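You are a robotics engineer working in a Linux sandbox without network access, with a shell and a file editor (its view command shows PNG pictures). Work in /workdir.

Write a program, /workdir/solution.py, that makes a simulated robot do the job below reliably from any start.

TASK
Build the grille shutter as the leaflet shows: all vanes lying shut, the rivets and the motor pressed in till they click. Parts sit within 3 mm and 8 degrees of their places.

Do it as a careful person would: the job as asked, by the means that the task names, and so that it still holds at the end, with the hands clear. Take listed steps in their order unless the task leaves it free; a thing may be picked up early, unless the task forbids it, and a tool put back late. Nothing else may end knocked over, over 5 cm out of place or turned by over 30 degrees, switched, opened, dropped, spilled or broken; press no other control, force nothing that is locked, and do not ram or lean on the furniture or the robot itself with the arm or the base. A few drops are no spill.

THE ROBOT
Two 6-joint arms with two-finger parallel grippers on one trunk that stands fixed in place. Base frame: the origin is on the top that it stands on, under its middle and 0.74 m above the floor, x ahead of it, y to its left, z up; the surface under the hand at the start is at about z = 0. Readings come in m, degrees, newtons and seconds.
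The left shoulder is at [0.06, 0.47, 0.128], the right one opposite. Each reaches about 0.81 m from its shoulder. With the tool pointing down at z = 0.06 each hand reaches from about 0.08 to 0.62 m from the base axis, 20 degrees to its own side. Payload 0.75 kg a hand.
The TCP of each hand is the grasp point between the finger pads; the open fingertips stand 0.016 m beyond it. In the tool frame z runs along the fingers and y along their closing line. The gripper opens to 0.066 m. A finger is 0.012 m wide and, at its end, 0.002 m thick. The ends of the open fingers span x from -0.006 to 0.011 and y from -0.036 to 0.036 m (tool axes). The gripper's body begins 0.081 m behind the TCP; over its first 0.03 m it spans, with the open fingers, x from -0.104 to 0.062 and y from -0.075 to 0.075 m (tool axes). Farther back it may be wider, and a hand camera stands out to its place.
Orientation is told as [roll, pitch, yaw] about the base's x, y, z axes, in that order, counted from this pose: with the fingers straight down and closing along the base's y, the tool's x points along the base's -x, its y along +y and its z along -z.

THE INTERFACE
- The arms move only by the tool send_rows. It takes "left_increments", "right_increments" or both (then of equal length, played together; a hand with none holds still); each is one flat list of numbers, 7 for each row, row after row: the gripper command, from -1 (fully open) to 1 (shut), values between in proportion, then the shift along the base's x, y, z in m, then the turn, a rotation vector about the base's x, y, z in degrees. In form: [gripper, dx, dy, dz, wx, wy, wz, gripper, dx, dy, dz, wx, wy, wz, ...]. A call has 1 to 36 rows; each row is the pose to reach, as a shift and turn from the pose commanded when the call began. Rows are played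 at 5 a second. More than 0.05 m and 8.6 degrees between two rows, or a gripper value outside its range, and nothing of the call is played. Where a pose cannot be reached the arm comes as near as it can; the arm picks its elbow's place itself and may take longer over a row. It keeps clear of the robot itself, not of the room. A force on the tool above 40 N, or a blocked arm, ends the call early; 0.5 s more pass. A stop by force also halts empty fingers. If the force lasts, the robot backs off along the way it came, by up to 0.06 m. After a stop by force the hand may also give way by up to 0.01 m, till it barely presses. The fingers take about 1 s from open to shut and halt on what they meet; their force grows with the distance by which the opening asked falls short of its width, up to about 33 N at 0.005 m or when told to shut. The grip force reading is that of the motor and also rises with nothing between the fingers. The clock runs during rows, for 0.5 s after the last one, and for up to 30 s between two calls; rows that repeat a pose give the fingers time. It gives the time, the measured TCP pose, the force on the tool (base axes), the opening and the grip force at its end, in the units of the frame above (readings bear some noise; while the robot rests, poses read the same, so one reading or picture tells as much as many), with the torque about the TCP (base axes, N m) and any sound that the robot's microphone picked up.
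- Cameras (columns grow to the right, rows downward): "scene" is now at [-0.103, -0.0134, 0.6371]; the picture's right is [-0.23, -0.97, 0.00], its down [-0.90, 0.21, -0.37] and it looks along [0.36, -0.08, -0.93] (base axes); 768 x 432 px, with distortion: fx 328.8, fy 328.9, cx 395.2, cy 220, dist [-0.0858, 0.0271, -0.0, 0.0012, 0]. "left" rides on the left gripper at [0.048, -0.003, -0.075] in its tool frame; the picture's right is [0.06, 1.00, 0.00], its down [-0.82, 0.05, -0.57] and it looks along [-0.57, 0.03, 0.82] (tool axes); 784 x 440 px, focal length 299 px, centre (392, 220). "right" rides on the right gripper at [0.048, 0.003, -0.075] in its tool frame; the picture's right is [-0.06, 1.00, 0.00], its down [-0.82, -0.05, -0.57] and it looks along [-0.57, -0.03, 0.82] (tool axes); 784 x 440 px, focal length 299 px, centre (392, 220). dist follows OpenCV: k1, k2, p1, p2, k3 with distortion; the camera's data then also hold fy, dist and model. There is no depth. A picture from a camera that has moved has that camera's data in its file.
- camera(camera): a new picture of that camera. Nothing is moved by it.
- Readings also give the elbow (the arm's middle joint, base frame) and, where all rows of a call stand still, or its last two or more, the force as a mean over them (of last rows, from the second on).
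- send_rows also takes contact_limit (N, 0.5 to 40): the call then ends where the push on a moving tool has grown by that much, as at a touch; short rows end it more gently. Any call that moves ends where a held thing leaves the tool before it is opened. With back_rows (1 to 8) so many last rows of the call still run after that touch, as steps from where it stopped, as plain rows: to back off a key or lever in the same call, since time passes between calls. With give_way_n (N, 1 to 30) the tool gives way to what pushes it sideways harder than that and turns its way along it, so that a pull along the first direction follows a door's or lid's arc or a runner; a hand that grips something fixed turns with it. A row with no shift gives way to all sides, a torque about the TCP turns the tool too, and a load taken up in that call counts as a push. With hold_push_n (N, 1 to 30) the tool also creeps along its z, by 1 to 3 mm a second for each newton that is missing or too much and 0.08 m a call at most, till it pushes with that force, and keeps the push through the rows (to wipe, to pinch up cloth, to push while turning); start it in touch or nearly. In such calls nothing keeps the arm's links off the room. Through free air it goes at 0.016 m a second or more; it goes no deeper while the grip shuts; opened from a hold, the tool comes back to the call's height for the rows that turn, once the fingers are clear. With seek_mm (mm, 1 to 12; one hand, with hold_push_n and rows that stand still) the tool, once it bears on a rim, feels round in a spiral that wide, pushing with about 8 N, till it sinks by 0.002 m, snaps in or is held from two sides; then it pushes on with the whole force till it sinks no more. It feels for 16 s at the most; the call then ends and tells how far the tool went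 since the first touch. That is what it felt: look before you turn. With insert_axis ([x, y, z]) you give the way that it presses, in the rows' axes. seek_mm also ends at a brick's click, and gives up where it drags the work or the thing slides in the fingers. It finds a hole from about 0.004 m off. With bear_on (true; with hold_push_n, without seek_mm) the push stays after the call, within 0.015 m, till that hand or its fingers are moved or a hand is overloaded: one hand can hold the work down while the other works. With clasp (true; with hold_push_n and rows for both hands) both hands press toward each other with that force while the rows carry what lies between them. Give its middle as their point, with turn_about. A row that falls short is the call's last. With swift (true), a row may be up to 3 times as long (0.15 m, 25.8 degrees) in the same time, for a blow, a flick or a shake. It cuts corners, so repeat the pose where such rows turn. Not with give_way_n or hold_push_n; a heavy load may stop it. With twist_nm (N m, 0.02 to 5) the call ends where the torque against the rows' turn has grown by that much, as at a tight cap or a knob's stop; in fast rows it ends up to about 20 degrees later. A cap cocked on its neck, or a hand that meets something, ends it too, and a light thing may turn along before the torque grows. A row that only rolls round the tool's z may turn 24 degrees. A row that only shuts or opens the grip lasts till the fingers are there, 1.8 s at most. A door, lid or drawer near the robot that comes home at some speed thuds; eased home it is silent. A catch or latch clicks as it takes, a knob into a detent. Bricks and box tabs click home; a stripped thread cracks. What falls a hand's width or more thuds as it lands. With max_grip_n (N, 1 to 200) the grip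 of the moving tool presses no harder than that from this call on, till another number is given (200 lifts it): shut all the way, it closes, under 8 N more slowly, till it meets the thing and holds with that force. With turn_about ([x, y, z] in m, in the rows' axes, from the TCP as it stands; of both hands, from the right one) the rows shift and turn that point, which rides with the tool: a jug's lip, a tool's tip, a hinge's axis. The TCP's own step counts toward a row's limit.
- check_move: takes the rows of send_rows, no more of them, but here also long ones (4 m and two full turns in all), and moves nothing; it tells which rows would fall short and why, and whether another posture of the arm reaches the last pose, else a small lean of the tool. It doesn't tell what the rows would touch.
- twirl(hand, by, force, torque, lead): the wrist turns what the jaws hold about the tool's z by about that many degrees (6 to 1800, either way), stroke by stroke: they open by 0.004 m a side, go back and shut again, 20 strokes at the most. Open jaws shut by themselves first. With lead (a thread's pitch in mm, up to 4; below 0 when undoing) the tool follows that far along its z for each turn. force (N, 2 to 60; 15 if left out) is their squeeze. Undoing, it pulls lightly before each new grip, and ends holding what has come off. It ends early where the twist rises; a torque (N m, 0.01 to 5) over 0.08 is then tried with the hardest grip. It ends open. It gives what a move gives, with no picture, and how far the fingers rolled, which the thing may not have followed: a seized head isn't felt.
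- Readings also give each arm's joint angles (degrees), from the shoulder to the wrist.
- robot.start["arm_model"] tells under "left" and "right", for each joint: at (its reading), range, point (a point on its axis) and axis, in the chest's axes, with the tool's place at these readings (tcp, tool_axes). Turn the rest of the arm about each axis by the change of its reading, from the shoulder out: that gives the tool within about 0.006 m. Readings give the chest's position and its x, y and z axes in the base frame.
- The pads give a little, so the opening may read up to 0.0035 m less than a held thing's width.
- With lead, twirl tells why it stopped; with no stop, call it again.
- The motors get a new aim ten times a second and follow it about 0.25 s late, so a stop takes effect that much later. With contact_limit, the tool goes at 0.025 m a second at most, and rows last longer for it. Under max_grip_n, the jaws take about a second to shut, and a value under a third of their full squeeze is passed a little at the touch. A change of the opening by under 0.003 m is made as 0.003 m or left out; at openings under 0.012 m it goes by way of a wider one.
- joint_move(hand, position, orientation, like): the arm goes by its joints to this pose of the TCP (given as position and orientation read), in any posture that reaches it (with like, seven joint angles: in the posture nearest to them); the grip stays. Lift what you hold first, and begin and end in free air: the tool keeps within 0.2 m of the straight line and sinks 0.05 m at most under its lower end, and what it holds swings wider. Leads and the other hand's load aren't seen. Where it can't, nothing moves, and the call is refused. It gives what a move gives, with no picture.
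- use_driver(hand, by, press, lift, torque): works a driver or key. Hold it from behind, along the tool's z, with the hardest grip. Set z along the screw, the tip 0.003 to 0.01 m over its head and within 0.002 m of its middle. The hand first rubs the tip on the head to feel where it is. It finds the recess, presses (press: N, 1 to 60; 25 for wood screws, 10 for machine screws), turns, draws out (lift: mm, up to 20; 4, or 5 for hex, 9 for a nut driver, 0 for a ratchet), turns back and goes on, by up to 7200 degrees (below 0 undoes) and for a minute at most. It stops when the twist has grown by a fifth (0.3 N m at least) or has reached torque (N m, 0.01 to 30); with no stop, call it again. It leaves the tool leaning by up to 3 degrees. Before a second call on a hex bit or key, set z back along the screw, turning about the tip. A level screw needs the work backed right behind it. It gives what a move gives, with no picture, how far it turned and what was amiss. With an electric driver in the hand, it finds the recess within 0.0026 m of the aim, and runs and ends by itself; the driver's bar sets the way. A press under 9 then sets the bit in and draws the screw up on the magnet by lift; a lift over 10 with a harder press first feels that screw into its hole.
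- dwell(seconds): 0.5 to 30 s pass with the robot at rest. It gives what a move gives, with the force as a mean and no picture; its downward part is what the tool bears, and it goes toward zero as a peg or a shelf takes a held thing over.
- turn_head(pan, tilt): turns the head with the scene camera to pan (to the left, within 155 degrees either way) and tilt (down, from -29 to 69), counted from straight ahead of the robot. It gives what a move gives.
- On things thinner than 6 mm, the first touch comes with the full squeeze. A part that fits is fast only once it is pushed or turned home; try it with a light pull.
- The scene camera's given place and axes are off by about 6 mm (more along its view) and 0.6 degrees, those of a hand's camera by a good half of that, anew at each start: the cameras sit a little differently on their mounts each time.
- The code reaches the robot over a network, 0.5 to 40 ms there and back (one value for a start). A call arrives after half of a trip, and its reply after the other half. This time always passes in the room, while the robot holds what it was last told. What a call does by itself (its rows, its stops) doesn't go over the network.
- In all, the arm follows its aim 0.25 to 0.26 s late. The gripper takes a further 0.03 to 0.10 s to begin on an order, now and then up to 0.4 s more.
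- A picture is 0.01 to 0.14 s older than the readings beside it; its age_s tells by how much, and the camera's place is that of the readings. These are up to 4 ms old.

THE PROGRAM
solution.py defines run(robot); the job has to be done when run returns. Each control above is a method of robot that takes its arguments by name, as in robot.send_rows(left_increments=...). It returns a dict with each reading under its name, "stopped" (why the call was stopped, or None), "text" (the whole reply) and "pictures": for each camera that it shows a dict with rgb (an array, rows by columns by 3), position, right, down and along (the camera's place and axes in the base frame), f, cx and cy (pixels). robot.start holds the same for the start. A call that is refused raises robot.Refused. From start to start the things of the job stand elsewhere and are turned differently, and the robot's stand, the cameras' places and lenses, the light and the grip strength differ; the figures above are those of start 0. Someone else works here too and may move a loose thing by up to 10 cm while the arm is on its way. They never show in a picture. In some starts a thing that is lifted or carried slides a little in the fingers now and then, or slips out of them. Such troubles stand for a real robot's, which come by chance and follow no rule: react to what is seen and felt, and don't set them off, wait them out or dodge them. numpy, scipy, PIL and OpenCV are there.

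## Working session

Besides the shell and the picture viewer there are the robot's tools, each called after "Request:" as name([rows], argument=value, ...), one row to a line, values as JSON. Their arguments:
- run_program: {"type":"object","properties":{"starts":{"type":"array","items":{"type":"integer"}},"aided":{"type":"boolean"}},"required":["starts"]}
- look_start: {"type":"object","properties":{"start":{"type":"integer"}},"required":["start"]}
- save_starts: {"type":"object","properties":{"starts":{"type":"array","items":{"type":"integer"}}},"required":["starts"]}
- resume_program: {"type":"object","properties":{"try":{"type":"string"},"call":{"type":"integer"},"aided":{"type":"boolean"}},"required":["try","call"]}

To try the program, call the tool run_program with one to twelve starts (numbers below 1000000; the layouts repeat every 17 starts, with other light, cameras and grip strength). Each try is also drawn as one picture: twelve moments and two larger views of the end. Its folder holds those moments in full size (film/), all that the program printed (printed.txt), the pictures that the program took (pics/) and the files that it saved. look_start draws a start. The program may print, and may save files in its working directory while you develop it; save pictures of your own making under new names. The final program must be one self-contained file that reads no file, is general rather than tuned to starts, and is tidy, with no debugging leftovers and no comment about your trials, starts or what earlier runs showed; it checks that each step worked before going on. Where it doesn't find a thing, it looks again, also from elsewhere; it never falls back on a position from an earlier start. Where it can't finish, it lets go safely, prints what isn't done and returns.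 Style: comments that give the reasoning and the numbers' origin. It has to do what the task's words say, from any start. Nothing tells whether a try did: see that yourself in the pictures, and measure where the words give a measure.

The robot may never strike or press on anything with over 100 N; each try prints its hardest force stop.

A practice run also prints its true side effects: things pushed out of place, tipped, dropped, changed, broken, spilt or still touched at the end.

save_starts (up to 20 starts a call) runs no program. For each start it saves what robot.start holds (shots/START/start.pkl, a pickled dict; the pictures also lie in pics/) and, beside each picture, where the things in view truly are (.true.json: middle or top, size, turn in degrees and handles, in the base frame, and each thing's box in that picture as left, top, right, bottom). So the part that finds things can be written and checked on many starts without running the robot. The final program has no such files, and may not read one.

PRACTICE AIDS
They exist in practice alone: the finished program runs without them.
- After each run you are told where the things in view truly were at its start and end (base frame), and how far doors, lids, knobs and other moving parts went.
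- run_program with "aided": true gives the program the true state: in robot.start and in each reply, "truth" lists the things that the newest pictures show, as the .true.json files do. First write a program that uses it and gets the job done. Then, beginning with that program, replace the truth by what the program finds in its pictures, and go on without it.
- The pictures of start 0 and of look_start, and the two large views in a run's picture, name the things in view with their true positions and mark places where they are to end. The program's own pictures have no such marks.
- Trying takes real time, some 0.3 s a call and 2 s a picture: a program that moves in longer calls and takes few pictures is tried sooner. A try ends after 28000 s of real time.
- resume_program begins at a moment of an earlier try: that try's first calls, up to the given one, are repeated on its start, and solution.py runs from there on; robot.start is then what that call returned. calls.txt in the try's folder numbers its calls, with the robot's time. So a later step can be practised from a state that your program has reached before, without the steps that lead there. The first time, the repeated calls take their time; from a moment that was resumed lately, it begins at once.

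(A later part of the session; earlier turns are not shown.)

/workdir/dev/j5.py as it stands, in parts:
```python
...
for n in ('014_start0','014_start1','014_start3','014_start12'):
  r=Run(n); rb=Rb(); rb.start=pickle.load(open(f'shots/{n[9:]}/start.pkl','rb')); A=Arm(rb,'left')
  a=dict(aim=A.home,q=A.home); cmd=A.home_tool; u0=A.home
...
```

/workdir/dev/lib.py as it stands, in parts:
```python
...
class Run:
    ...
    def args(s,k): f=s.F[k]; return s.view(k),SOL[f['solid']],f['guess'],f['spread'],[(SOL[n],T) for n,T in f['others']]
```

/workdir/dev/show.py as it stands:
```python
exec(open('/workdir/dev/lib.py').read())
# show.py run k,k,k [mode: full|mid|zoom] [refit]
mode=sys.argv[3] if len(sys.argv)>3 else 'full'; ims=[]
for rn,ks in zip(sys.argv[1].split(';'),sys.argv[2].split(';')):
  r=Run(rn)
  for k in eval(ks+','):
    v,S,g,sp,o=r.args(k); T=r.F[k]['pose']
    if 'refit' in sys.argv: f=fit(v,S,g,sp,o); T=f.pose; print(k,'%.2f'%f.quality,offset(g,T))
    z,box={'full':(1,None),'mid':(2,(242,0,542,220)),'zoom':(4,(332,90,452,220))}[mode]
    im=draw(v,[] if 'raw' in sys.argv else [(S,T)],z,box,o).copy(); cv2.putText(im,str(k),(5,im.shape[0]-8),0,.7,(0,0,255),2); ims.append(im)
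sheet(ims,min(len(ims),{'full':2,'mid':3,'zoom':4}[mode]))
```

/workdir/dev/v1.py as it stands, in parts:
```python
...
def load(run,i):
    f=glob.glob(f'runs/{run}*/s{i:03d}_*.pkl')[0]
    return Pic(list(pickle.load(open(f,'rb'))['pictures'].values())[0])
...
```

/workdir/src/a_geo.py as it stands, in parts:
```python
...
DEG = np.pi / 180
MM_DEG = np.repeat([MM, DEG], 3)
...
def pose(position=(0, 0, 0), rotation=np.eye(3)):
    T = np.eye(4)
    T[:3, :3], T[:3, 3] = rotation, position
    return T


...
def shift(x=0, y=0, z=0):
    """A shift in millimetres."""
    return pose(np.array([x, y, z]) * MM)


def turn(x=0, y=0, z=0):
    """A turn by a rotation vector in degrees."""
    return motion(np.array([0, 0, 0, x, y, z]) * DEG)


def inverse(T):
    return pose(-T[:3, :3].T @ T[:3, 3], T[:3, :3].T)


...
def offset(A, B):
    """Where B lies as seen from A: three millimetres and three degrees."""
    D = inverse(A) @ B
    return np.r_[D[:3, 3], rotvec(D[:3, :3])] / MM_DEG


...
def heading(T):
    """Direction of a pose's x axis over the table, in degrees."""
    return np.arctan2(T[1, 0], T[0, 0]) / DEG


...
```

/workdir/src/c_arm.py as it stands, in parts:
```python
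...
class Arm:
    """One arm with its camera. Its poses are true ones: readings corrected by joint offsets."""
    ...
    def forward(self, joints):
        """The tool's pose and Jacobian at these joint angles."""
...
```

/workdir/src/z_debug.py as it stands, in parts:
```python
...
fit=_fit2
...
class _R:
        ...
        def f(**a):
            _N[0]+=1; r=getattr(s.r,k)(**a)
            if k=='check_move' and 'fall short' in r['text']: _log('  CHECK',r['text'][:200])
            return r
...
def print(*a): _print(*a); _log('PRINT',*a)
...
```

Request:
run_program(starts=[0,1,3,5])

```text
start 0: the program ran to its end; ended at 194 s after 179 calls; force stops 0; side effects: none; picture: runs/015_start0/film.png
truly, at the start (base frame, m): shutter frame middle [0.198, -0.048, 0.015], turned -98.0 degrees; drive vane middle [0.232, 0.151, 0.009], turned -62.0 degrees; shutter vane middle [0.253, 0.254, 0.009], turned -95.0 degrees; shutter vane middle [0.057, 0.142, 0.009], turned -77.0 degrees; shutter vane middle [0.06, 0.241, 0.009], turned -112.0 degrees; keeper bar middle [0.057, -0.314, 0.006], turned -84.0 degrees; keeper bar middle [-0.001, -0.259, 0.006], turned -102.0 degrees; push rivet middle [0.227, -0.286, 0.022], turned -112.0 degrees; push rivet middle [0.211, -0.327, 0.022], turned -112.0 degrees; shutter motor middle [0.32, -0.275, 0.018], turned -75.0 degrees; leaflet middle [0.472, 0.051, 0.133], turned -93.0 degrees; rivet holder middle [0.219, -0.306, 0.013], turned -112.0 degrees; parts bin middle [0.49, 0.45, 0.063], turned -93.0 degrees
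truly, at the end (base frame, m): shutter frame middle [0.198, -0.048, 0.015], turned -98.0 degrees; drive vane middle [0.195, 0.017, 0.02], turned -98.0 degrees; shutter vane middle [0.169, -0.112, 0.02], turned -98.0 degrees; shutter vane middle [0.182, -0.026, 0.02], turned -98.0 degrees; shutter vane middle [0.174, -0.069, 0.02], turned -98.0 degrees; keeper bar middle [0.057, -0.314, 0.006], turned -84.0 degrees; keeper bar middle [-0.001, -0.259, 0.006], turned -102.0 degrees; push rivet middle [0.227, -0.286, 0.022], turned -112.0 degrees; push rivet middle [0.211, -0.327, 0.022], turned -112.0 degrees; shutter motor middle [0.32, -0.275, 0.018], turned -75.0 degrees; rivet holder middle [0.219, -0.306, 0.013], turned -112.0 degrees; leaflet middle [0.472, 0.051, 0.133], turned -93.0 degrees; parts bin middle [0.49, -0.55, 0.063], turned -87.0 degrees
vane 1 [ 0.4  0.4  0.2  0.3 -0.4  0. ]
vane 2 [ 0.3  0.9  0.5  0.1 -0.3 -0. ]
vane 3 [ 0.1 -0.1 -0.4  0.1 -0.4  0.1]
vane 4 [-0.2  0.3  0.1  0.2 -0.4 -0. ]
))
         ~~~~^^^^^^^^^^^
  File "solution.py", line 972, in run
    job.calibrate(arm)
    ~~~~~~~~~~~~~^^^^^
  File "solution.py", line 848, in calibrate
    rough = self.frame = self.survey(FRAME)[0]
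                         ~~~~~~~~~~~^^^^^^^
  File "solution.py", line 839, in survey
    arm.park()
    ~~~~~~~~^^
  File "solution.py", line 736, in park
    self.travel(place, 120)
    ~~~~~~~~~~~^^^^^^^^^^^^
  File "solution.py", line 720, in travel
    self.move(*self.route(target, height))
               ~~~~~~~~~~^^^^^^^^^^^^^^^^
  File "solution.py", line 711, in route
    first, last = self.joints_for(start, self.joints), self.joints_for(end)
                  ~~~~~~~~~~~~~~~^^^^^^^^^^^^^^^^^^^^
  File "solution.py", line 579, in joints_for
    raise Setback(f"a pose is beyond the {self.side} arm's joint limits")
<run_path>.Setback: a pose is beyond the left arm's joint limits

calls 179 cpu 16

start 1: the program ran to its end; ended at 195 s after 184 calls; force stops 0; side effects: none; picture: runs/015_start1/film.png
truly, at the start (base frame, m): shutter frame middle [0.218, -0.047, 0.015], turned -104.0 degrees; drive vane middle [0.273, 0.145, 0.009], turned -96.0 degrees; shutter vane middle [0.271, 0.232, 0.009], turned -85.0 degrees; shutter vane middle [0.04, 0.138, 0.009], turned -98.0 degrees; shutter vane middle [0.048, 0.24, 0.009], turned -69.0 degrees; keeper bar middle [0.078, -0.176, 0.006], turned -92.0 degrees; keeper bar middle [0.138, -0.303, 0.006], turned -92.0 degrees; push rivet middle [0.198, -0.281, 0.022], turned -85.0 degrees; push rivet middle [0.202, -0.325, 0.022], turned -85.0 degrees; shutter motor middle [0.336, -0.25, 0.018], turned -104.0 degrees; leaflet middle [0.484, 0.012, 0.133], turned -85.0 degrees; rivet holder middle [0.2, -0.303, 0.013], turned -85.0 degrees; parts bin middle [0.49, -0.55, 0.063], turned -87.0 degrees; parts bin middle [0.49, 0.45, 0.063], turned -93.0 degrees
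truly, at the end (base frame, m): shutter frame middle [0.218, -0.047, 0.015], turned -104.0 degrees; drive vane middle [0.221, 0.019, 0.02], turned -104.0 degrees; shutter vane middle [0.183, -0.108, 0.02], turned -104.0 degrees; shutter vane middle [0.204, -0.022, 0.02], turned -104.0 degrees; shutter vane middle [0.193, -0.065, 0.02], turned -104.0 degrees; keeper bar middle [0.078, -0.176, 0.006], turned -92.0 degrees; keeper bar middle [0.138, -0.303, 0.006], turned -92.0 degrees; push rivet middle [0.198, -0.281, 0.022], turned -85.0 degrees; push rivet middle [0.202, -0.325, 0.022], turned -85.0 degrees; shutter motor middle [0.336, -0.25, 0.018], turned -104.0 degrees; rivet holder middle [0.2, -0.303, 0.013], turned -85.0 degrees; leaflet middle [0.484, 0.012, 0.133], turned -85.0 degrees; parts bin middle [0.49, -0.55, 0.063], turned -87.0 degrees
vane 1 [-0.1  0.1  0.2  0.3 -0.9  0.1]
vane 2 [-0.3  0.7  0.  -0.4 -0.9 -0.1]
vane 3 [-0.1  0.4  0.6 -0.8 -1.  -0.2]
vane 4 [-0.1  0.6  0.2 -0.5 -0.9 -0.1]
 = self.survey(FRAME)[0]
                         ~~~~~~~~~~~^^^^^^^
  File "solution.py", line 839, in survey
    arm.park()
    ~~~~~~~~^^
  File "solution.py", line 736, in park
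    self.travel(place, 120)
    ~~~~~~~~~~~^^^^^^^^^^^^
  File "solution.py", line 720, in travel
    self.move(*self.route(target, height))
               ~~~~~~~~~~^^^^^^^^^^^^^^^^
  File "solution.py", line 711, in route
    first, last = self.joints_for(start, self.joints), self.joints_for(end)
                  ~~~~~~~~~~~~~~~^^^^^^^^^^^^^^^^^^^^
  File "solution.py", line 576, in joints_for
    joints = self.solve(target, self.home if near is None else near) - self.offsets
             ~~~~~~~~~~^^^^^^^^^^^^^^^^^^^^^^^^^^^^^^^^^^^^^^^^^^^^^
  File "solution.py", line 572, in solve
    raise Setback(f"a pose is out of the {self.side} arm's reach")
<run_path>.Setback: a pose is out of the left arm's reach

calls 184 cpu 16

start 3: the program ran to its end; ended at 333 s after 323 calls; force stops 0; side effects: sh keeper0 is still touched; picture: runs/015_start3/film.png
truly, at the start (base frame, m): shutter frame middle [0.222, -0.038, 0.015], turned -112.0 degrees; drive vane middle [0.234, 0.138, 0.009], turned -96.0 degrees; shutter vane middle [0.303, 0.228, 0.009], turned -84.0 degrees; shutter vane middle [0.023, 0.153, 0.009], turned -87.0 degrees; shutter vane middle [0.124, 0.274, 0.009], turned -123.0 degrees; keeper bar middle [0.013, -0.241, 0.006], turned -116.0 degrees; keeper bar middle [0.138, -0.28, 0.006], turned -83.0 degrees; push rivet middle [0.207, -0.277, 0.022], turned -74.0 degrees; push rivet middle [0.218, -0.32, 0.022], turned -74.0 degrees; shutter motor middle [0.286, -0.239, 0.018], turned -92.0 degrees; leaflet middle [0.47, -0.078, 0.133], turned -93.0 degrees; rivet holder middle [0.213, -0.298, 0.013], turned -74.0 degrees; parts bin middle [0.49, 0.45, 0.063], turned -93.0 degrees
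truly, at the end (base frame, m): shutter frame middle [0.223, -0.038, 0.015], turned -112.0 degrees; drive vane middle [0.235, 0.026, 0.02], turned -112.0 degrees; shutter vane middle [0.212, -0.012, 0.02], turned -112.0 degrees; shutter vane middle [0.196, -0.053, 0.02], turned -112.0 degrees; shutter vane middle [0.178, -0.093, 0.02], turned -112.0 degrees; keeper bar middle [0.149, 0.005, 0.057], turned -112.0 degrees; keeper bar middle [0.267, -0.041, 0.026], turned -112.0 degrees; push rivet middle [0.207, -0.277, 0.022], turned -74.0 degrees; push rivet middle [0.218, -0.32, 0.022], turned -74.0 degrees; shutter motor middle [0.286, -0.239, 0.018], turned -92.0 degrees; parts bin middle [0.49, 0.45, 0.063], turned -93.0 degrees; rivet holder middle [0.213, -0.298, 0.013], turned -74.0 degrees; leaflet middle [0.47, -0.078, 0.133], turned -93.0 degrees
vane 1 [ 0.1 -0.6  0.6  0.1 -0.2  0.3]
vane 2 [-0.1 -0.1  0.3  0.3 -0.2  0.3]
vane 3 [ 0.4  0.1  0.7 -0.1 -0.2 -0. ]
vane 4 it is no longer where it lay
vane 4 [-0.3 -0.7  0.2  0.1 -0.3  0. ]
far keeper bar [-0.5 -0.3 -0.3 -0.2 -0.  -0.2]
near keeper bar the frame is not where it was
calls 323 cpu 29

start 5: the program ran to its end; ended at 207 s after 197 calls; force stops 0; side effects: none; picture: runs/015_start5/film.png
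truly, at the start (base frame, m): shutter frame middle [0.192, -0.033, 0.015], turned -72.0 degrees; drive vane middle [0.25, 0.147, 0.009], turned -83.0 degrees; shutter vane middle [0.328, 0.245, 0.009], turned -81.0 degrees; shutter vane middle [0.051, 0.171, 0.009], turned -93.0 degrees; shutter vane middle [0.016, 0.261, 0.009], turned -110.0 degrees; keeper bar middle [-0.013, -0.293, 0.006], turned -100.0 degrees; keeper bar middle [0.102, -0.28, 0.006], turned -119.0 degrees; push rivet middle [0.202, -0.287, 0.022], turned -95.0 degrees; push rivet middle [0.199, -0.331, 0.022], turned -95.0 degrees; shutter motor middle [0.282, -0.253, 0.018], turned -87.0 degrees; leaflet middle [0.472, -0.054, 0.133], turned -93.0 degrees; rivet holder middle [0.201, -0.309, 0.013], turned -95.0 degrees
truly, at the end (base frame, m): shutter frame middle [0.193, -0.034, 0.015], turned -71.0 degrees; drive vane middle [0.159, 0.022, 0.02], turned -72.0 degrees; shutter vane middle [0.182, -0.063, 0.02], turned -71.0 degrees; shutter vane middle [0.168, -0.021, 0.02], turned -71.0 degrees; shutter vane middle [0.196, -0.105, 0.02], turned -72.0 degrees; keeper bar middle [-0.013, -0.293, 0.006], turned -100.0 degrees; keeper bar middle [0.102, -0.28, 0.006], turned -119.0 degrees; push rivet middle [0.202, -0.287, 0.022], turned -95.0 degrees; push rivet middle [0.199, -0.331, 0.022], turned -95.0 degrees; shutter motor middle [0.282, -0.253, 0.018], turned -87.0 degrees; rivet holder middle [0.201, -0.309, 0.013], turned -95.0 degrees; leaflet middle [0.472, -0.054, 0.133], turned -93.0 degrees; parts bin middle [0.49, -0.55, 0.063], turned -87.0 degrees
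vane 1 [-0.  -0.9  0.4  0.3 -1.  -0.1]
vane 2 [-0.   0.5  0.3  0.3 -1.   0.1]
vane 3 stopped in row 6 (left hand): the held thing left the tool; the commanded pose is now the measured one
vane 3 [ 0.2  0.8  2.2 -1.8  1.5 -0.3]
vane 4 [-0.1  0.6  1.4 -0.4 -1.  -0.4]
 = self.survey(FRAME)[0]
                         ~~~~~~~~~~~^^^^^^^
  File "solution.py", line 839, in survey
    arm.park()
    ~~~~~~~~^^
  File "solution.py", line 736, in park
    self.travel(place, 120)
    ~~~~~~~~~~~^^^^^^^^^^^^
  File "solution.py", line 720, in travel
    self.move(*self.route(target, height))
               ~~~~~~~~~~^^^^^^^^^^^^^^^^
  File "solution.py", line 711, in route
    first, last = self.joints_for(start, self.joints), self.joints_for(end)
                  ~~~~~~~~~~~~~~~^^^^^^^^^^^^^^^^^^^^
  File "solution.py", line 576, in joints_for
    joints = self.solve(target, self.home if near is None else near) - self.offsets
             ~~~~~~~~~~^^^^^^^^^^^^^^^^^^^^^^^^^^^^^^^^^^^^^^^^^^^^^
  File "solution.py", line 572, in solve
    raise Setback(f"a pose is out of the {self.side} arm's reach")
<run_path>.Setback: a pose is out of the left arm's reach

calls 197 cpu 17
```

```bash
cd /workdir && tail -32 runs/015_start3/log.txt | grep " F[0-9]" | cut -c1-170; grep -n "keeper\|frame" runs/015_start3/log.txt | tail -16 | head -11| cut -c1-170; grep -n -B6 -A45 "PRINT vane 3 stopped" runs/015_start5/log.txt | cut -c1-190
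```

```text
   F101 pic297 measure<place frame q1.00 d [-0.59 -0.1  -0.21 -0.   -0.03  0.38] at [199.35 -29.82  -6.49] -110.5
   F102 pic297 in_hand<measure<place keeper bar q0.99 d [-0.    0.    0.01  0.05 -0.02 -0.01] at [263.69 -37.45  14.58] -110.7
   F103 pic302 place frame q0.98 d [ 0.41  1.16  1.12  0.05 -0.35  0.05] at [200.3  -30.6   -5.38] -110.5
   F104 pic302 place keeper bar q1.00 d [-0.51 -0.32 -0.31 -0.19 -0.03 -0.23] at [263.7  -37.5   13.33] -110.7
   F105 pic310 locate<fetch keeper bar q1.00 d [ 9.09 -5.11  0.16 -0.01 -0.51  5.29] at [   9.03 -239.31    0.16] -114.7
   F106 pic312 fetch keeper bar q1.00 d [-0.21  0.02 -0.98 -0.01 -0.02 -0.06] at [   9.12 -239.14   -0.82] -114.8
   F107 pic320 in_hand<fetch keeper bar q0.95 d [ 0.08  0.12  0.01  0.05 -0.01  0.05] at [   8.64 -237.73   53.27] -115.6
   F108 pic323 measure<place frame q0.45 d [-3.11 -0.74 -1.54  0.1  -0.08 -0.17] at [200.68 -27.44  -6.95] -110.6
304:   F96 pic273 in_hand<measure<place keeper bar q1.00 d [ 0.01 -0.01 -0.01 -0.03 -0.08  0.  ] at [263.24 -37.92  24.97] -111.1
311:   F97 pic280 measure<place frame q0.95 d [-0.78  0.03 -0.08 -0.01 -0.02  0.04] at [199.34 -30.41  -6.47] -111.0
312:   F98 pic280 in_hand<measure<place keeper bar q1.00 d [ 0.19 -0.01 -0.04 -0.08 -1.08  0.08] at [262.98 -36.67  21.43] -110.9
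315:   F99 pic283 measure<place frame q1.00 d [ 0.03 -0.1   0.19 -0.02 -0.02  0.06] at [199.24 -30.4   -6.28] -110.9
316:   F100 pic283 in_hand<measure<place keeper bar q1.00 d [ 0.02 -0.    0.02 -0.02 -0.07  0.  ] at [263.01 -38.19  26.85] -111.0
330:   F101 pic297 measure<place frame q1.00 d [-0.59 -0.1  -0.21 -0.   -0.03  0.38] at [199.35 -29.82  -6.49] -110.5
331:   F102 pic297 in_hand<measure<place keeper bar q0.99 d [-0.    0.    0.01  0.05 -0.02 -0.01] at [263.69 -37.45  14.58] -110.7
336:   F103 pic302 place frame q0.98 d [ 0.41  1.16  1.12  0.05 -0.35  0.05] at [200.3  -30.6   -5.38] -110.5
337:   F104 pic302 place keeper bar q1.00 d [-0.51 -0.32 -0.31 -0.19 -0.03 -0.23] at [263.7  -37.5   13.33] -110.7
338:PRINT far keeper bar [-0.5 -0.3 -0.3 -0.2 -0.  -0.2]
341:  SURVEY 305 keeper bar [('0.79', 18.0, -234.0, -120), ('0.59', 284.0, -36.0, -112), ('0.45', 378.0, -198.0, -90), ('0.39', 418.0, 136.0, -172), ('0.34', 388.0, 70.0,
134-c120 t129 l follow<move<fetch 2 [311.  254.8  45. ] [ 0.1 -0.5  9.2] F [0.5, -2.1, 2.8] w31.9 0.1 
135-   F39 pic121 fetch vane q0.98 d [-0.22  0.7  -0.37  0.14  0.08  0.04] at [322.7  257.21   1.62] -80.4
136-c122 t130 l follow<move<fetch 3 [313.  256.4  26.1] [ 0.1 -0.6  9.5] F [1.4, 0.6, 2.8] w31.9 0.1 
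137-c123 t131 l follow<settle<fetch 1 [310.  254.4  26.9] [-0.4 -0.4  9.6] F [5.3, -4.6, -2.3] w31.9 0.0 
138-c124 t133 l fingers<fetch 3 [309.5 254.1  26.9] [-0.4 -0.4  9.5] F [4.1, -2.4, -1.3] w10.8 26.0 
139-c125 t135 l follow<move<lift 7 [310.7 253.5  69.5] [-0.1 -0.7  8.8] F [-0.3, -0.8, 0.4] w0.0 20.2 {'stopped': 'stopped in row 6 (left hand): the held thing left the tool; the commanded p
140:PRINT vane 3 stopped in row 6 (left hand): the held thing left the tool; the commanded pose is now the measured one
141-c126 t136 l follow<move<lift 4 [313.4 250.4 105.6] [-1.2 -1.6  8.8] F [-0.5, -0.1, -3.4] w0.0 20.7 
142-c127 t139 l follow<move<travel 12 [263.3 358.7 207.3] [-1.  -1.4  0.2] F [2.8, -3.7, 2.2] w0.0 20.6 
143-c128 t140 l rest<travel<park 1 [263.3 358.7 207.2] [-1.  -1.4  0.2] F [3.0, -2.9, 1.7] w0.0 20.7 
144-  SURVEY 129 vane [('0.93', 318.0, 245.0, -82), ('0.84', 26.0, 260.0, -112), ('0.54', 162.0, -18.0, -75), ('0.42', -85.0, 278.0, -180), ('0.41', 21.0, -10.0, 0), ('0.40', -81.0, -342.0, 
145-c131 t144 l follow<move<travel 12 [310.2 240.9 101.8] [-1.  -1.1  7.5] F [1.1, -0.1, 2.2] w65.5 0.0 
146-c132 t144 l rest<travel<locate 1 [310.1 241.  101.4] [-1.  -1.1  7.5] F [1.4, -0.3, 2.5] w65.5 0.1 
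147-   F40 pic133 locate<fetch vane q1.00 d [-9.79  4.69  2.11  0.29 -0.28  2.2 ] at [321.42 255.19   2.11] -80.3
148-c134 t146 l follow<move<fetch 2 [313.  249.5  53.4] [-1.1 -0.9  9.7] F [0.3, -0.8, 3.0] w31.5 0.0 
149-c135 t146 l follow<settle<fetch 1 [309.3 253.   46.3] [-0.8 -0.8  9.7] F [0.9, -1.5, 1.7] w31.5 0.1 
150-   F41 pic136 fetch vane q0.97 d [-0.17  0.26 -0.3   0.04  0.01  0.  ] at [321.65 255.4    1.81] -80.3
151-c137 t147 l follow<move<fetch 3 [312.6 250.7  34.4] [-1.3 -1.1  9.8] F [1.4, -0.2, 3.0] w31.5 0.1 
152-c138 t148 l follow<settle<fetch 1 [310.9 252.3  29.4] [-0.7 -0.5  9.7] F [1.0, -0.6, 2.3] w31.5 0.1 
153-c139 t149 l follow<settle<fetch 1 [309.6 253.3  28.4] [-0.5 -0.3  9.7] F [0.0, 0.4, 1.8] w31.5 0.1 
154-c140 t150 l fingers<fetch 3 [309.  253.9  27.1] [-0.2 -0.2  9.7] F [0.0, 1.5, 3.3] w10.8 26.4 
155-c141 t152 l follow<move<lift 7 [312.1 250.9  87.6] [-1.1 -1.1  9.5] F [-0.3, -0.4, -3.9] w10.8 26.0 
156-   F42 pic142 in_hand<fetch vane q0.94 d [ 0.    0.19 -0.11  0.02  0.21 -0.19] at [325.29 252.6   62.38] -80.7
157-c143 t156 l follow<move<travel 16 [162.1 -59.1  73.5] [-1.6 -0.6 18.7] F [-0.4, -0.9, 1.2] w10.8 26.2 
158-c144 t157 l rest<travel<place 1 [162.  -59.4  73.1] [-1.6 -0.6 18.7] F [0.7, -2.0, 1.9] w10.8 25.8 
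159-   F43 pic145 measure<place frame q0.87 d [ 0.24 -0.84  0.37 -0.33 -0.03 -0.04] at [168.58 -44.44  -0.66] -71.3
160-   F44 pic145 in_hand<measure<place vane q0.89 d [-0.06 -0.01  0.11 -0.1   0.06  0.06] at [174.53 -55.87  47.89] -71.4
161-c146 t158 l follow<settle<place 1 [160.3 -54.6  57.5] [-0.2 -0.5 18.9] F [-0.2, -1.3, 2.1] w10.8 26.0 
162-c147 t159 l follow<settle<place 1 [158.3 -55.   51.4] [-0.2  0.1 19. ] F [-0.6, -1.2, 2.3] w10.8 26.1 
163-c148 t159 l follow<settle<place 1 [158.6 -55.4  49.9] [-0.2  0.1 19. ] F [-0.1, -0.4, 1.1] w10.8 25.5 
164-   F45 pic149 measure<place frame q0.88 d [-0.1   0.53 -0.06  0.05 -0.06  0.06] at [169.05 -44.18  -0.72] -71.2
165-   F46 pic149 in_hand<measure<place vane q0.93 d [-0.05 -0.01  0.14 -0.06  0.14  0.03] at [170.65 -51.25  24.67] -71.1
166-c150 t160 l follow<settle<place 1 [158.4 -55.2  47.2] [-0.1  0.1 19. ] F [-0.1, -1.6, 1.6] w10.8 25.9 
167-c151 t161 l follow<settle<place 1 [159.1 -54.6  45. ] [-0.3 -0.1 18.9] F [-0.3, -3.1, 1.8] w10.8 26.2 
168-c152 t162 l follow<settle<place 1 [159.3 -53.9  45. ] [-0.1 -0.3 18.8] F [-0.6, 5.8, -0.4] w10.8 25.7 
169-c153 t162 l follow<settle<place 1 [158.6 -54.6  46.1] [-0.1  0.  18.8] F [-1.4, 8.5, -1.3] w10.8 26.2 
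170-c154 t163 l follow<settle<place 1 [159.1 -54.8  46.7] [-0.2 -0.1 18.8] F [-1.5, 7.5, -1.5] w10.8 26.2 
171-c155 t164 l follow<lower<place 3 [160.  -55.5  41.5] [-0.8  0.  18.9] F [-0.5, -0.4, 2.4] w10.8 26.3 
172-c156 t165 l follow<lower<place 2 [160.  -55.2  38.5] [-0.5  0.  18.9] F [-0.3, 0.7, 2.0] w10.8 26.2 
173-   F47 pic157 measure<place frame q0.89 d [ 0.18  0.   -0.05  0.05  0.    0.08] at [169.11 -44.35  -0.77] -71.2
174-   F48 pic157 in_hand<measure<place vane q0.93 d [ 0.03  0.04 -0.07  0.1  -0.07  0.04] at [172.15 -51.17  13.19] -71.2
175-c158 t167 l fingers<place 3 [159.8 -55.5  38.1] [-0.6  0.1 18.9] F [-0.1, 0.0, 1.8] w19.9 0.0 
176-c159 t168 l follow<move<lift 4 [162.8 -59.9  67. ] [-1.6 -0.5 18.7] F [0.3, 0.2, -2.9] w19.9 0.2 
177-c160 t169 l follow<move<place 1 [166.3 -64.4  92.7] [-2.9 -1.1 18.6] F [0.8, -4.9, -2.3] w65.9 0.0 
178-c161 t170 l rest<place 1 [166.4 -64.4  93. ] [-2.9 -1.1 18.6] F [-0.9, -2.1, -3.0] w65.9 0.1 
179-   F49 pic162 place frame q0.89 d [-0.13 -0.59  0.07  0.11  0.   -0.03] at [168.51 -44.42  -0.7 ] -71.2
180-   F50 pic162 place vane q0.95 d [ 0.15  0.8   2.16 -1.83  1.53 -0.26] at [171.55 -50.94  11.26] -71.5
181-PRINT vane 3 [ 0.2  0.8  2.2 -1.8  1.5 -0.3]
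182-c163 t175 l follow<move<travel 20 [264.3 356.3 206.7] [-0.9 -1.3  0.4] F [4.0, -2.5, 1.5] w65.9 0.0 
183-c164 t176 l rest<travel<park 1 [264.2 356.3 206.6] [-0.9 -1.3  0.4] F [2.9, -2.6, 1.5] w65.9 0.1 
184-  SURVEY 165 vane [('0.84', 26.0, 260.0, -112), ('0.44', 176.0, -60.0, -75), ('0.42', -85.0, 278.0, -180), ('0.40', 21.0, -10.0, 0), ('0.40', -81.0, -354.0, -180), ('0.39', -83.0, 84.0, 
185-c167 t180 l follow<move<travel 16 [ 16.9 260.5 100. ] [ -0.9  -0.6 -22.4] F [0.8, -0.3, 3.6] w65.9 0.0 
```

```bash
cd /workdir && grep "CAL\|calibrate f" runs/015_start3/log.txt | tail -22 | cut -c1-170; python dev/show.py 015_start3 95,101,103,108
```

```text
   F13 pic34 calibrate frame q0.93 d [-0.04 -0.39 -0.14 -0.07  0.19  0.09] at [200.67 -34.82  -0.14] -112.8
  CAL [-0.41 -0.03  0.02  2.37 -0.3  -3.88] [ 43.33  -4.11 -67.14] rms [0.12 0.3  0.14 0.09 0.14 0.07]
   F14 pic38 calibrate fingers q0.82 d [ 4.68  0.17 -7.31  0.09  0.15  0.04] at [197.2  -24.49  84.24] 179.9
   F15 pic38 calibrate frame q0.95 d [-0.05 -0.53 -0.12 -0.19  0.24 -0.01] at [200.55 -34.83  -0.12] -112.8
  CAL [-0.41 -0.06  0.06  2.35 -0.33 -3.84] [ 43.34  -4.12 -67.13] rms [0.14 0.32 0.13 0.1  0.16 0.07]
   F66 pic208 calibrate fingers q0.82 d [-0.02  4.32 -0.65 -0.   -0.05 -0.05] at [193.78 -88.98 184.93] -90.3
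   F67 pic208 calibrate frame q0.58 d [11.84 -6.05  4.97 -2.46  0.19 -0.15] at [191.   -32.97   4.97] -112.7
   F68 pic212 calibrate fingers q0.82 d [-0.03  4.32 -0.64 -0.02 -0.08 -0.06] at [ 192.91 -171.49  161.  ] -93.1
   F69 pic212 calibrate frame q0.74 d [ 5.4   4.77  8.04 -1.86  1.1  -1.03] at [203.47 -31.16   8.04] -113.5
  CAL [ 1.34  2.09 -1.55 -2.06  0.19 -0.36] [ 47.77  -1.23 -72.97] rms [0.   0.   0.01 0.01 0.01 0.  ]
   F70 pic216 calibrate fingers q0.87 d [-0.01  4.31 -0.69 -0.   -0.02 -0.09] at [214.49 -86.2  123.77] -10.5
   F71 pic216 calibrate frame q0.51 d [ 0.2  -0.27 -2.74 -0.3  -0.29  0.31] at [200.74 -28.95  -2.74] -110.7
   F72 pic220 calibrate fingers q0.81 d [-0.03  4.33 -0.6   0.05 -0.04 -0.03] at [210.11 -37.24  79.89] -45.9
   F73 pic220 calibrate frame q0.48 d [ 0.55 -0.13 -4.85 -0.71  0.11  0.19] at [200.75 -29.32  -4.85] -110.9
   F74 pic224 calibrate fingers q0.86 d [-0.02  4.33 -0.63 -0.03 -0.11 -0.04] at [239.27 -48.04 113.2 ] -128.9
   F75 pic224 calibrate frame q0.51 d [ 0.48  0.5  -4.06 -0.47  0.32  0.11] at [201.36 -29.49  -4.06] -110.9
   F76 pic228 calibrate fingers q0.92 d [-0.02  4.33 -0.65 -0.01 -0.11 -0.04] at [193.98 -92.41 179.99] -176.3
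   F77 pic228 calibrate frame q0.55 d [-0.43 -0.45 -1.47 -0.2  -0.35  0.27] at [200.8  -28.3   -1.47] -110.8
   F78 pic232 calibrate fingers q0.80 d [ 0.01  4.34 -0.67 -0.01 -0.07 -0.02] at [200.2  -71.16  78.06] 178.4
   F79 pic232 calibrate frame q0.55 d [ 0.36 -0.28 -3.43  0.05 -0.45 -0.  ] at [200.68 -29.1   -3.43] -111.1
   F80 pic236 calibrate fingers q0.86 d [ 0.01  4.32 -0.7  -0.01 -0.07 -0.04] at [200.3  -32.61  79.52] 179.8
   F81 pic236 calibrate frame q0.50 d [ 1.73 -1.01 -5.04 -0.32 -0.67  0.27] at [199.5  -30.11  -5.04] -110.8Traceback (most recent call last):
  File "/workdir/dev/show.py", line 7, in <module>
    v,S,g,sp,o=r.args(k); T=r.F[k]['pose']
               ~~~~~~^^^
  File "<string>", line 33, in args
  File "<string>", line 32, in view
  File "/workdir/src/b_vision.py", line 59, in __init__
    self.hand = Solid("hand", finger_pieces(opening / MM), 100)
                              ~~~~~~~~~~~~~^^^^^^^^^^^^^^
  File "/workdir/src/a_geo.py", line 240, in finger_pieces
    wedge = np.vstack([box(-1.1, 8.7, 0, 2.4, FINGERTIP, FINGERTIP),
                       ~~~^^^^^^^^^^^^^^^^^^^^^^^^^^^^^^^^^^^^^^^^^
TypeError: 'NoneType' object is not callable
```

View /workdir/dev/a.png

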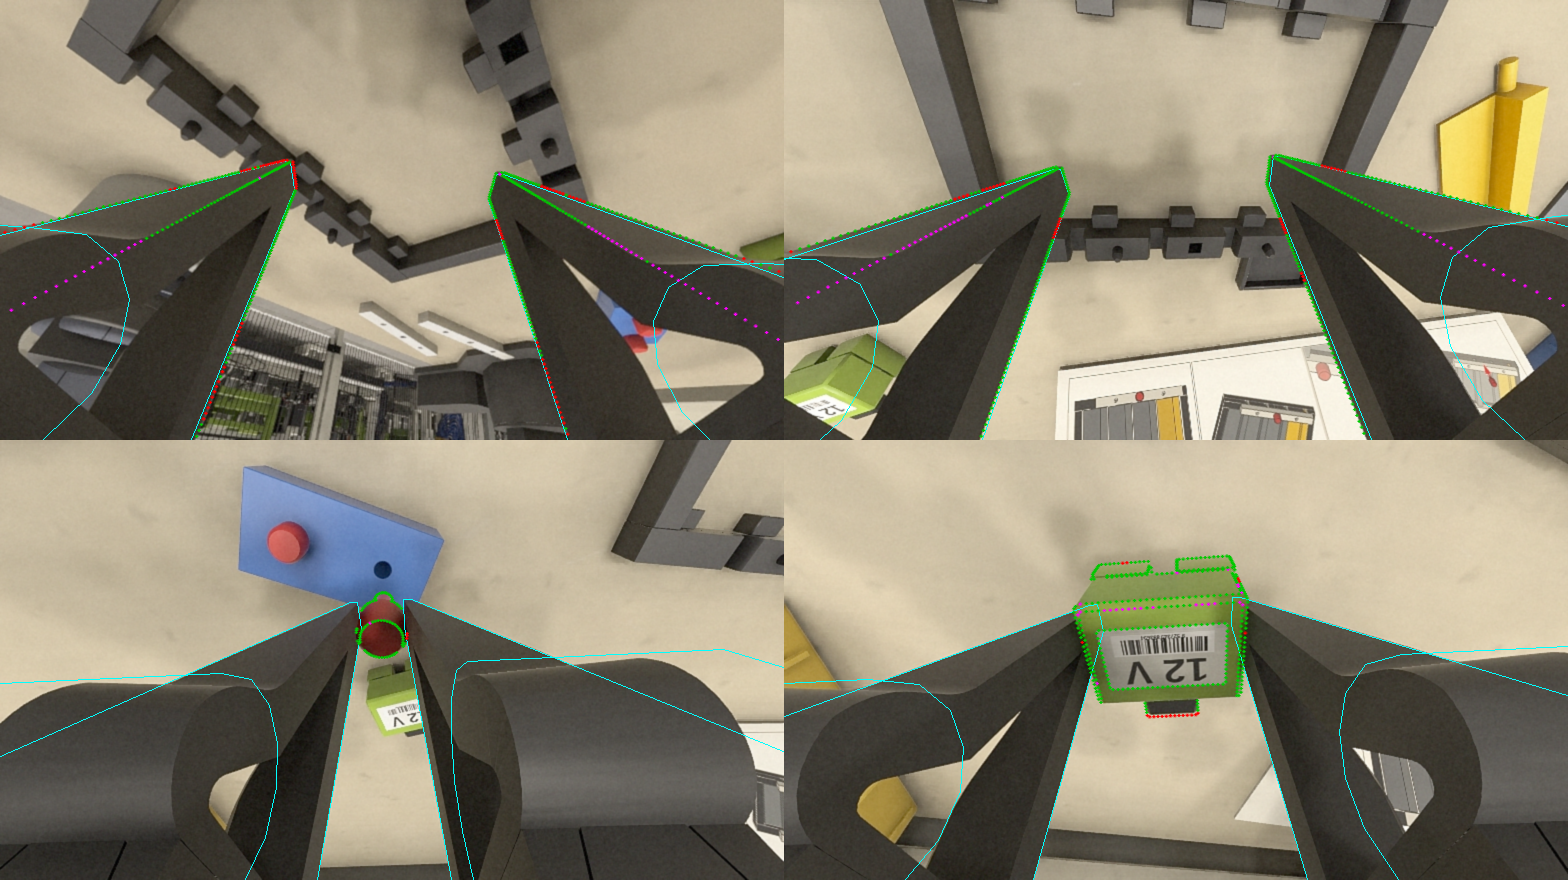

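```bash
cd /workdir && sed -i 's/z,box={/z,bx={/; s/z,box,o)/z,bx,o)/' dev/show.py && python dev/show.py 015_start3 95,101,103,108; cat > dev/c2.py <<'E'
exec(open('/workdir/dev/lib.py').read())
class Rb: pass
for n in sys.argv[1:]:
  r=Run(n); rb=Rb(); rb.start=pickle.load(open(f'shots/{n[9:]}/start.pkl','rb'))
  for side in ('left','right'):
    A=Arm(rb,side); ks=[k for k in range(1,len(r.F)) if r.F[k-1]['solid']=='fingers' and r.F[k]['side']==side and r.F[k]['q']>.7]
    if len(ks)<5: continue
    mount=inverse(r.F[ks[-1]]['tool'])@r.F[ks[-1]]['camera']; seen=[]
    for k in ks:
        v,S,g,sp,o=r.args(k); f=fit(v,S,g,sp,o); seen.append((v.joints,inverse(v.camera)@f.pose,np.linalg.cholesky(np.linalg.inv(np.linalg.inv(f.information+np.eye(6))+np.diag(np.repeat([.3,.1],3)*MM_DEG)**2)).T))
    fr=pose((*f.pose[:2,3],0))@turn(z=heading(f.pose))
    for a,b in ((0,0),(0,.3),(.6,.3)):
        def raw(x):
            m=shift(3.5,0,16)@shift(*b*x[12:15]/.3*a)@turn(*b*x[9:12])@shift(-3.5,0,-16)@mount; pl=fr@shift(*6*x[6:8])@turn(z=4*x[8])
            return np.array([offset(pl,A.forward(j+x[:6]*2.5*DEG)[0]@m@M) for j,M,w in seen])
        s=least_squares(lambda x:np.concatenate([x]+[w@(e*MM_DEG) for e,(j,M,w) in zip(raw(x),seen)]),np.zeros(15),loss='soft_l1',f_scale=2); x=s.x
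        print(n,side[0],'%.1f'%s.cost,x[:6]*2.5,b*x[9:12],a*x[12:15],np.sqrt((raw(x)**2).mean(0)))
E
python dev/c2.py 015_start0 015_start1 015_start3 015_start5 014_start12
```

```text
015_start0 l 21.7 [ 0.85  0.07 -0.    0.04  1.15  0.62] [0. 0. 0.] [0. 0. 0.] [0.3  0.52 0.19 0.1  0.15 0.06]
015_start0 l 9.7 [ 0.88  0.03  0.05 -0.07  1.13  0.73] [ 0.21 -0.05 -0.  ] [0. 0. 0.] [0.19 0.28 0.17 0.07 0.08 0.07]
015_start0 l 6.9 [ 0.89  0.02  0.04 -0.09  1.12  0.72] [ 0.2   0.01 -0.01] [-0.37 -0.03  0.13] [0.18 0.18 0.14 0.04 0.08 0.05]
015_start1 l 16.7 [-0.23  0.15  0.26  0.8   0.37 -0.5 ] [0. 0. 0.] [0. 0. 0.] [0.28 0.37 0.22 0.11 0.1  0.06]
015_start1 l 15.1 [-0.23  0.14  0.27  0.79  0.39 -0.45] [ 0.01 -0.08  0.01] [0. 0. 0.] [0.23 0.33 0.19 0.12 0.11 0.08]
015_start1 l 9.9 [-0.23  0.16  0.24  0.79  0.39 -0.49] [0.   0.02 0.01] [-0.52 -0.04  0.04] [0.11 0.22 0.14 0.11 0.09 0.06]
015_start3 l 15.5 [-0.34 -0.06  0.06  2.35 -0.34 -3.84] [0. 0. 0.] [0. 0. 0.] [0.13 0.34 0.14 0.1  0.15 0.07]
015_start3 l 9.5 [-0.32 -0.08  0.09  2.28 -0.4  -3.67] [0.14 0.   0.05] [0. 0. 0.] [0.17 0.22 0.11 0.08 0.1  0.07]
015_start3 l 6.6 [-0.32 -0.14  0.1   2.27 -0.4  -3.66] [0.14 0.06 0.04] [-0.32 -0.04  0.51] [0.13 0.11 0.09 0.05 0.09 0.05]
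015_start5 l 46.6 [-0.16 -0.39 -0.21  1.59  1.1   3.17] [0. 0. 0.] [0. 0. 0.] [0.28 0.81 0.35 0.24 0.22 0.1 ]
015_start5 l 34.7 [-0.13 -0.4  -0.21  1.47  1.16  3.13] [ 0.21 -0.12 -0.07] [0. 0. 0.] [0.16 0.52 0.28 0.28 0.18 0.1 ]
015_start5 l 33.1 [-0.14 -0.45 -0.19  1.47  1.17  3.14] [ 0.24 -0.08 -0.04] [-0.22  0.18  0.4 ] [0.2  0.52 0.27 0.25 0.17 0.1 ]
014_start12 l 25.6 [ 2.76  0.57 -0.09 -3.66 -1.58  0.19] [0. 0. 0.] [0. 0. 0.] [0.26 0.45 0.23 0.15 0.15 0.09]
014_start12 l 20.5 [ 2.78  0.55 -0.07 -3.73 -1.58  0.32] [ 0.13 -0.05  0.01] [0. 0. 0.] [0.23 0.35 0.26 0.14 0.11 0.09]
014_start12 l 14.4 [ 2.78  0.52 -0.08 -3.74 -1.58  0.26] [ 0.12  0.05 -0.  ] [-0.55 -0.06  0.33] [0.18 0.19 0.21 0.13 0.1  0.07]
```

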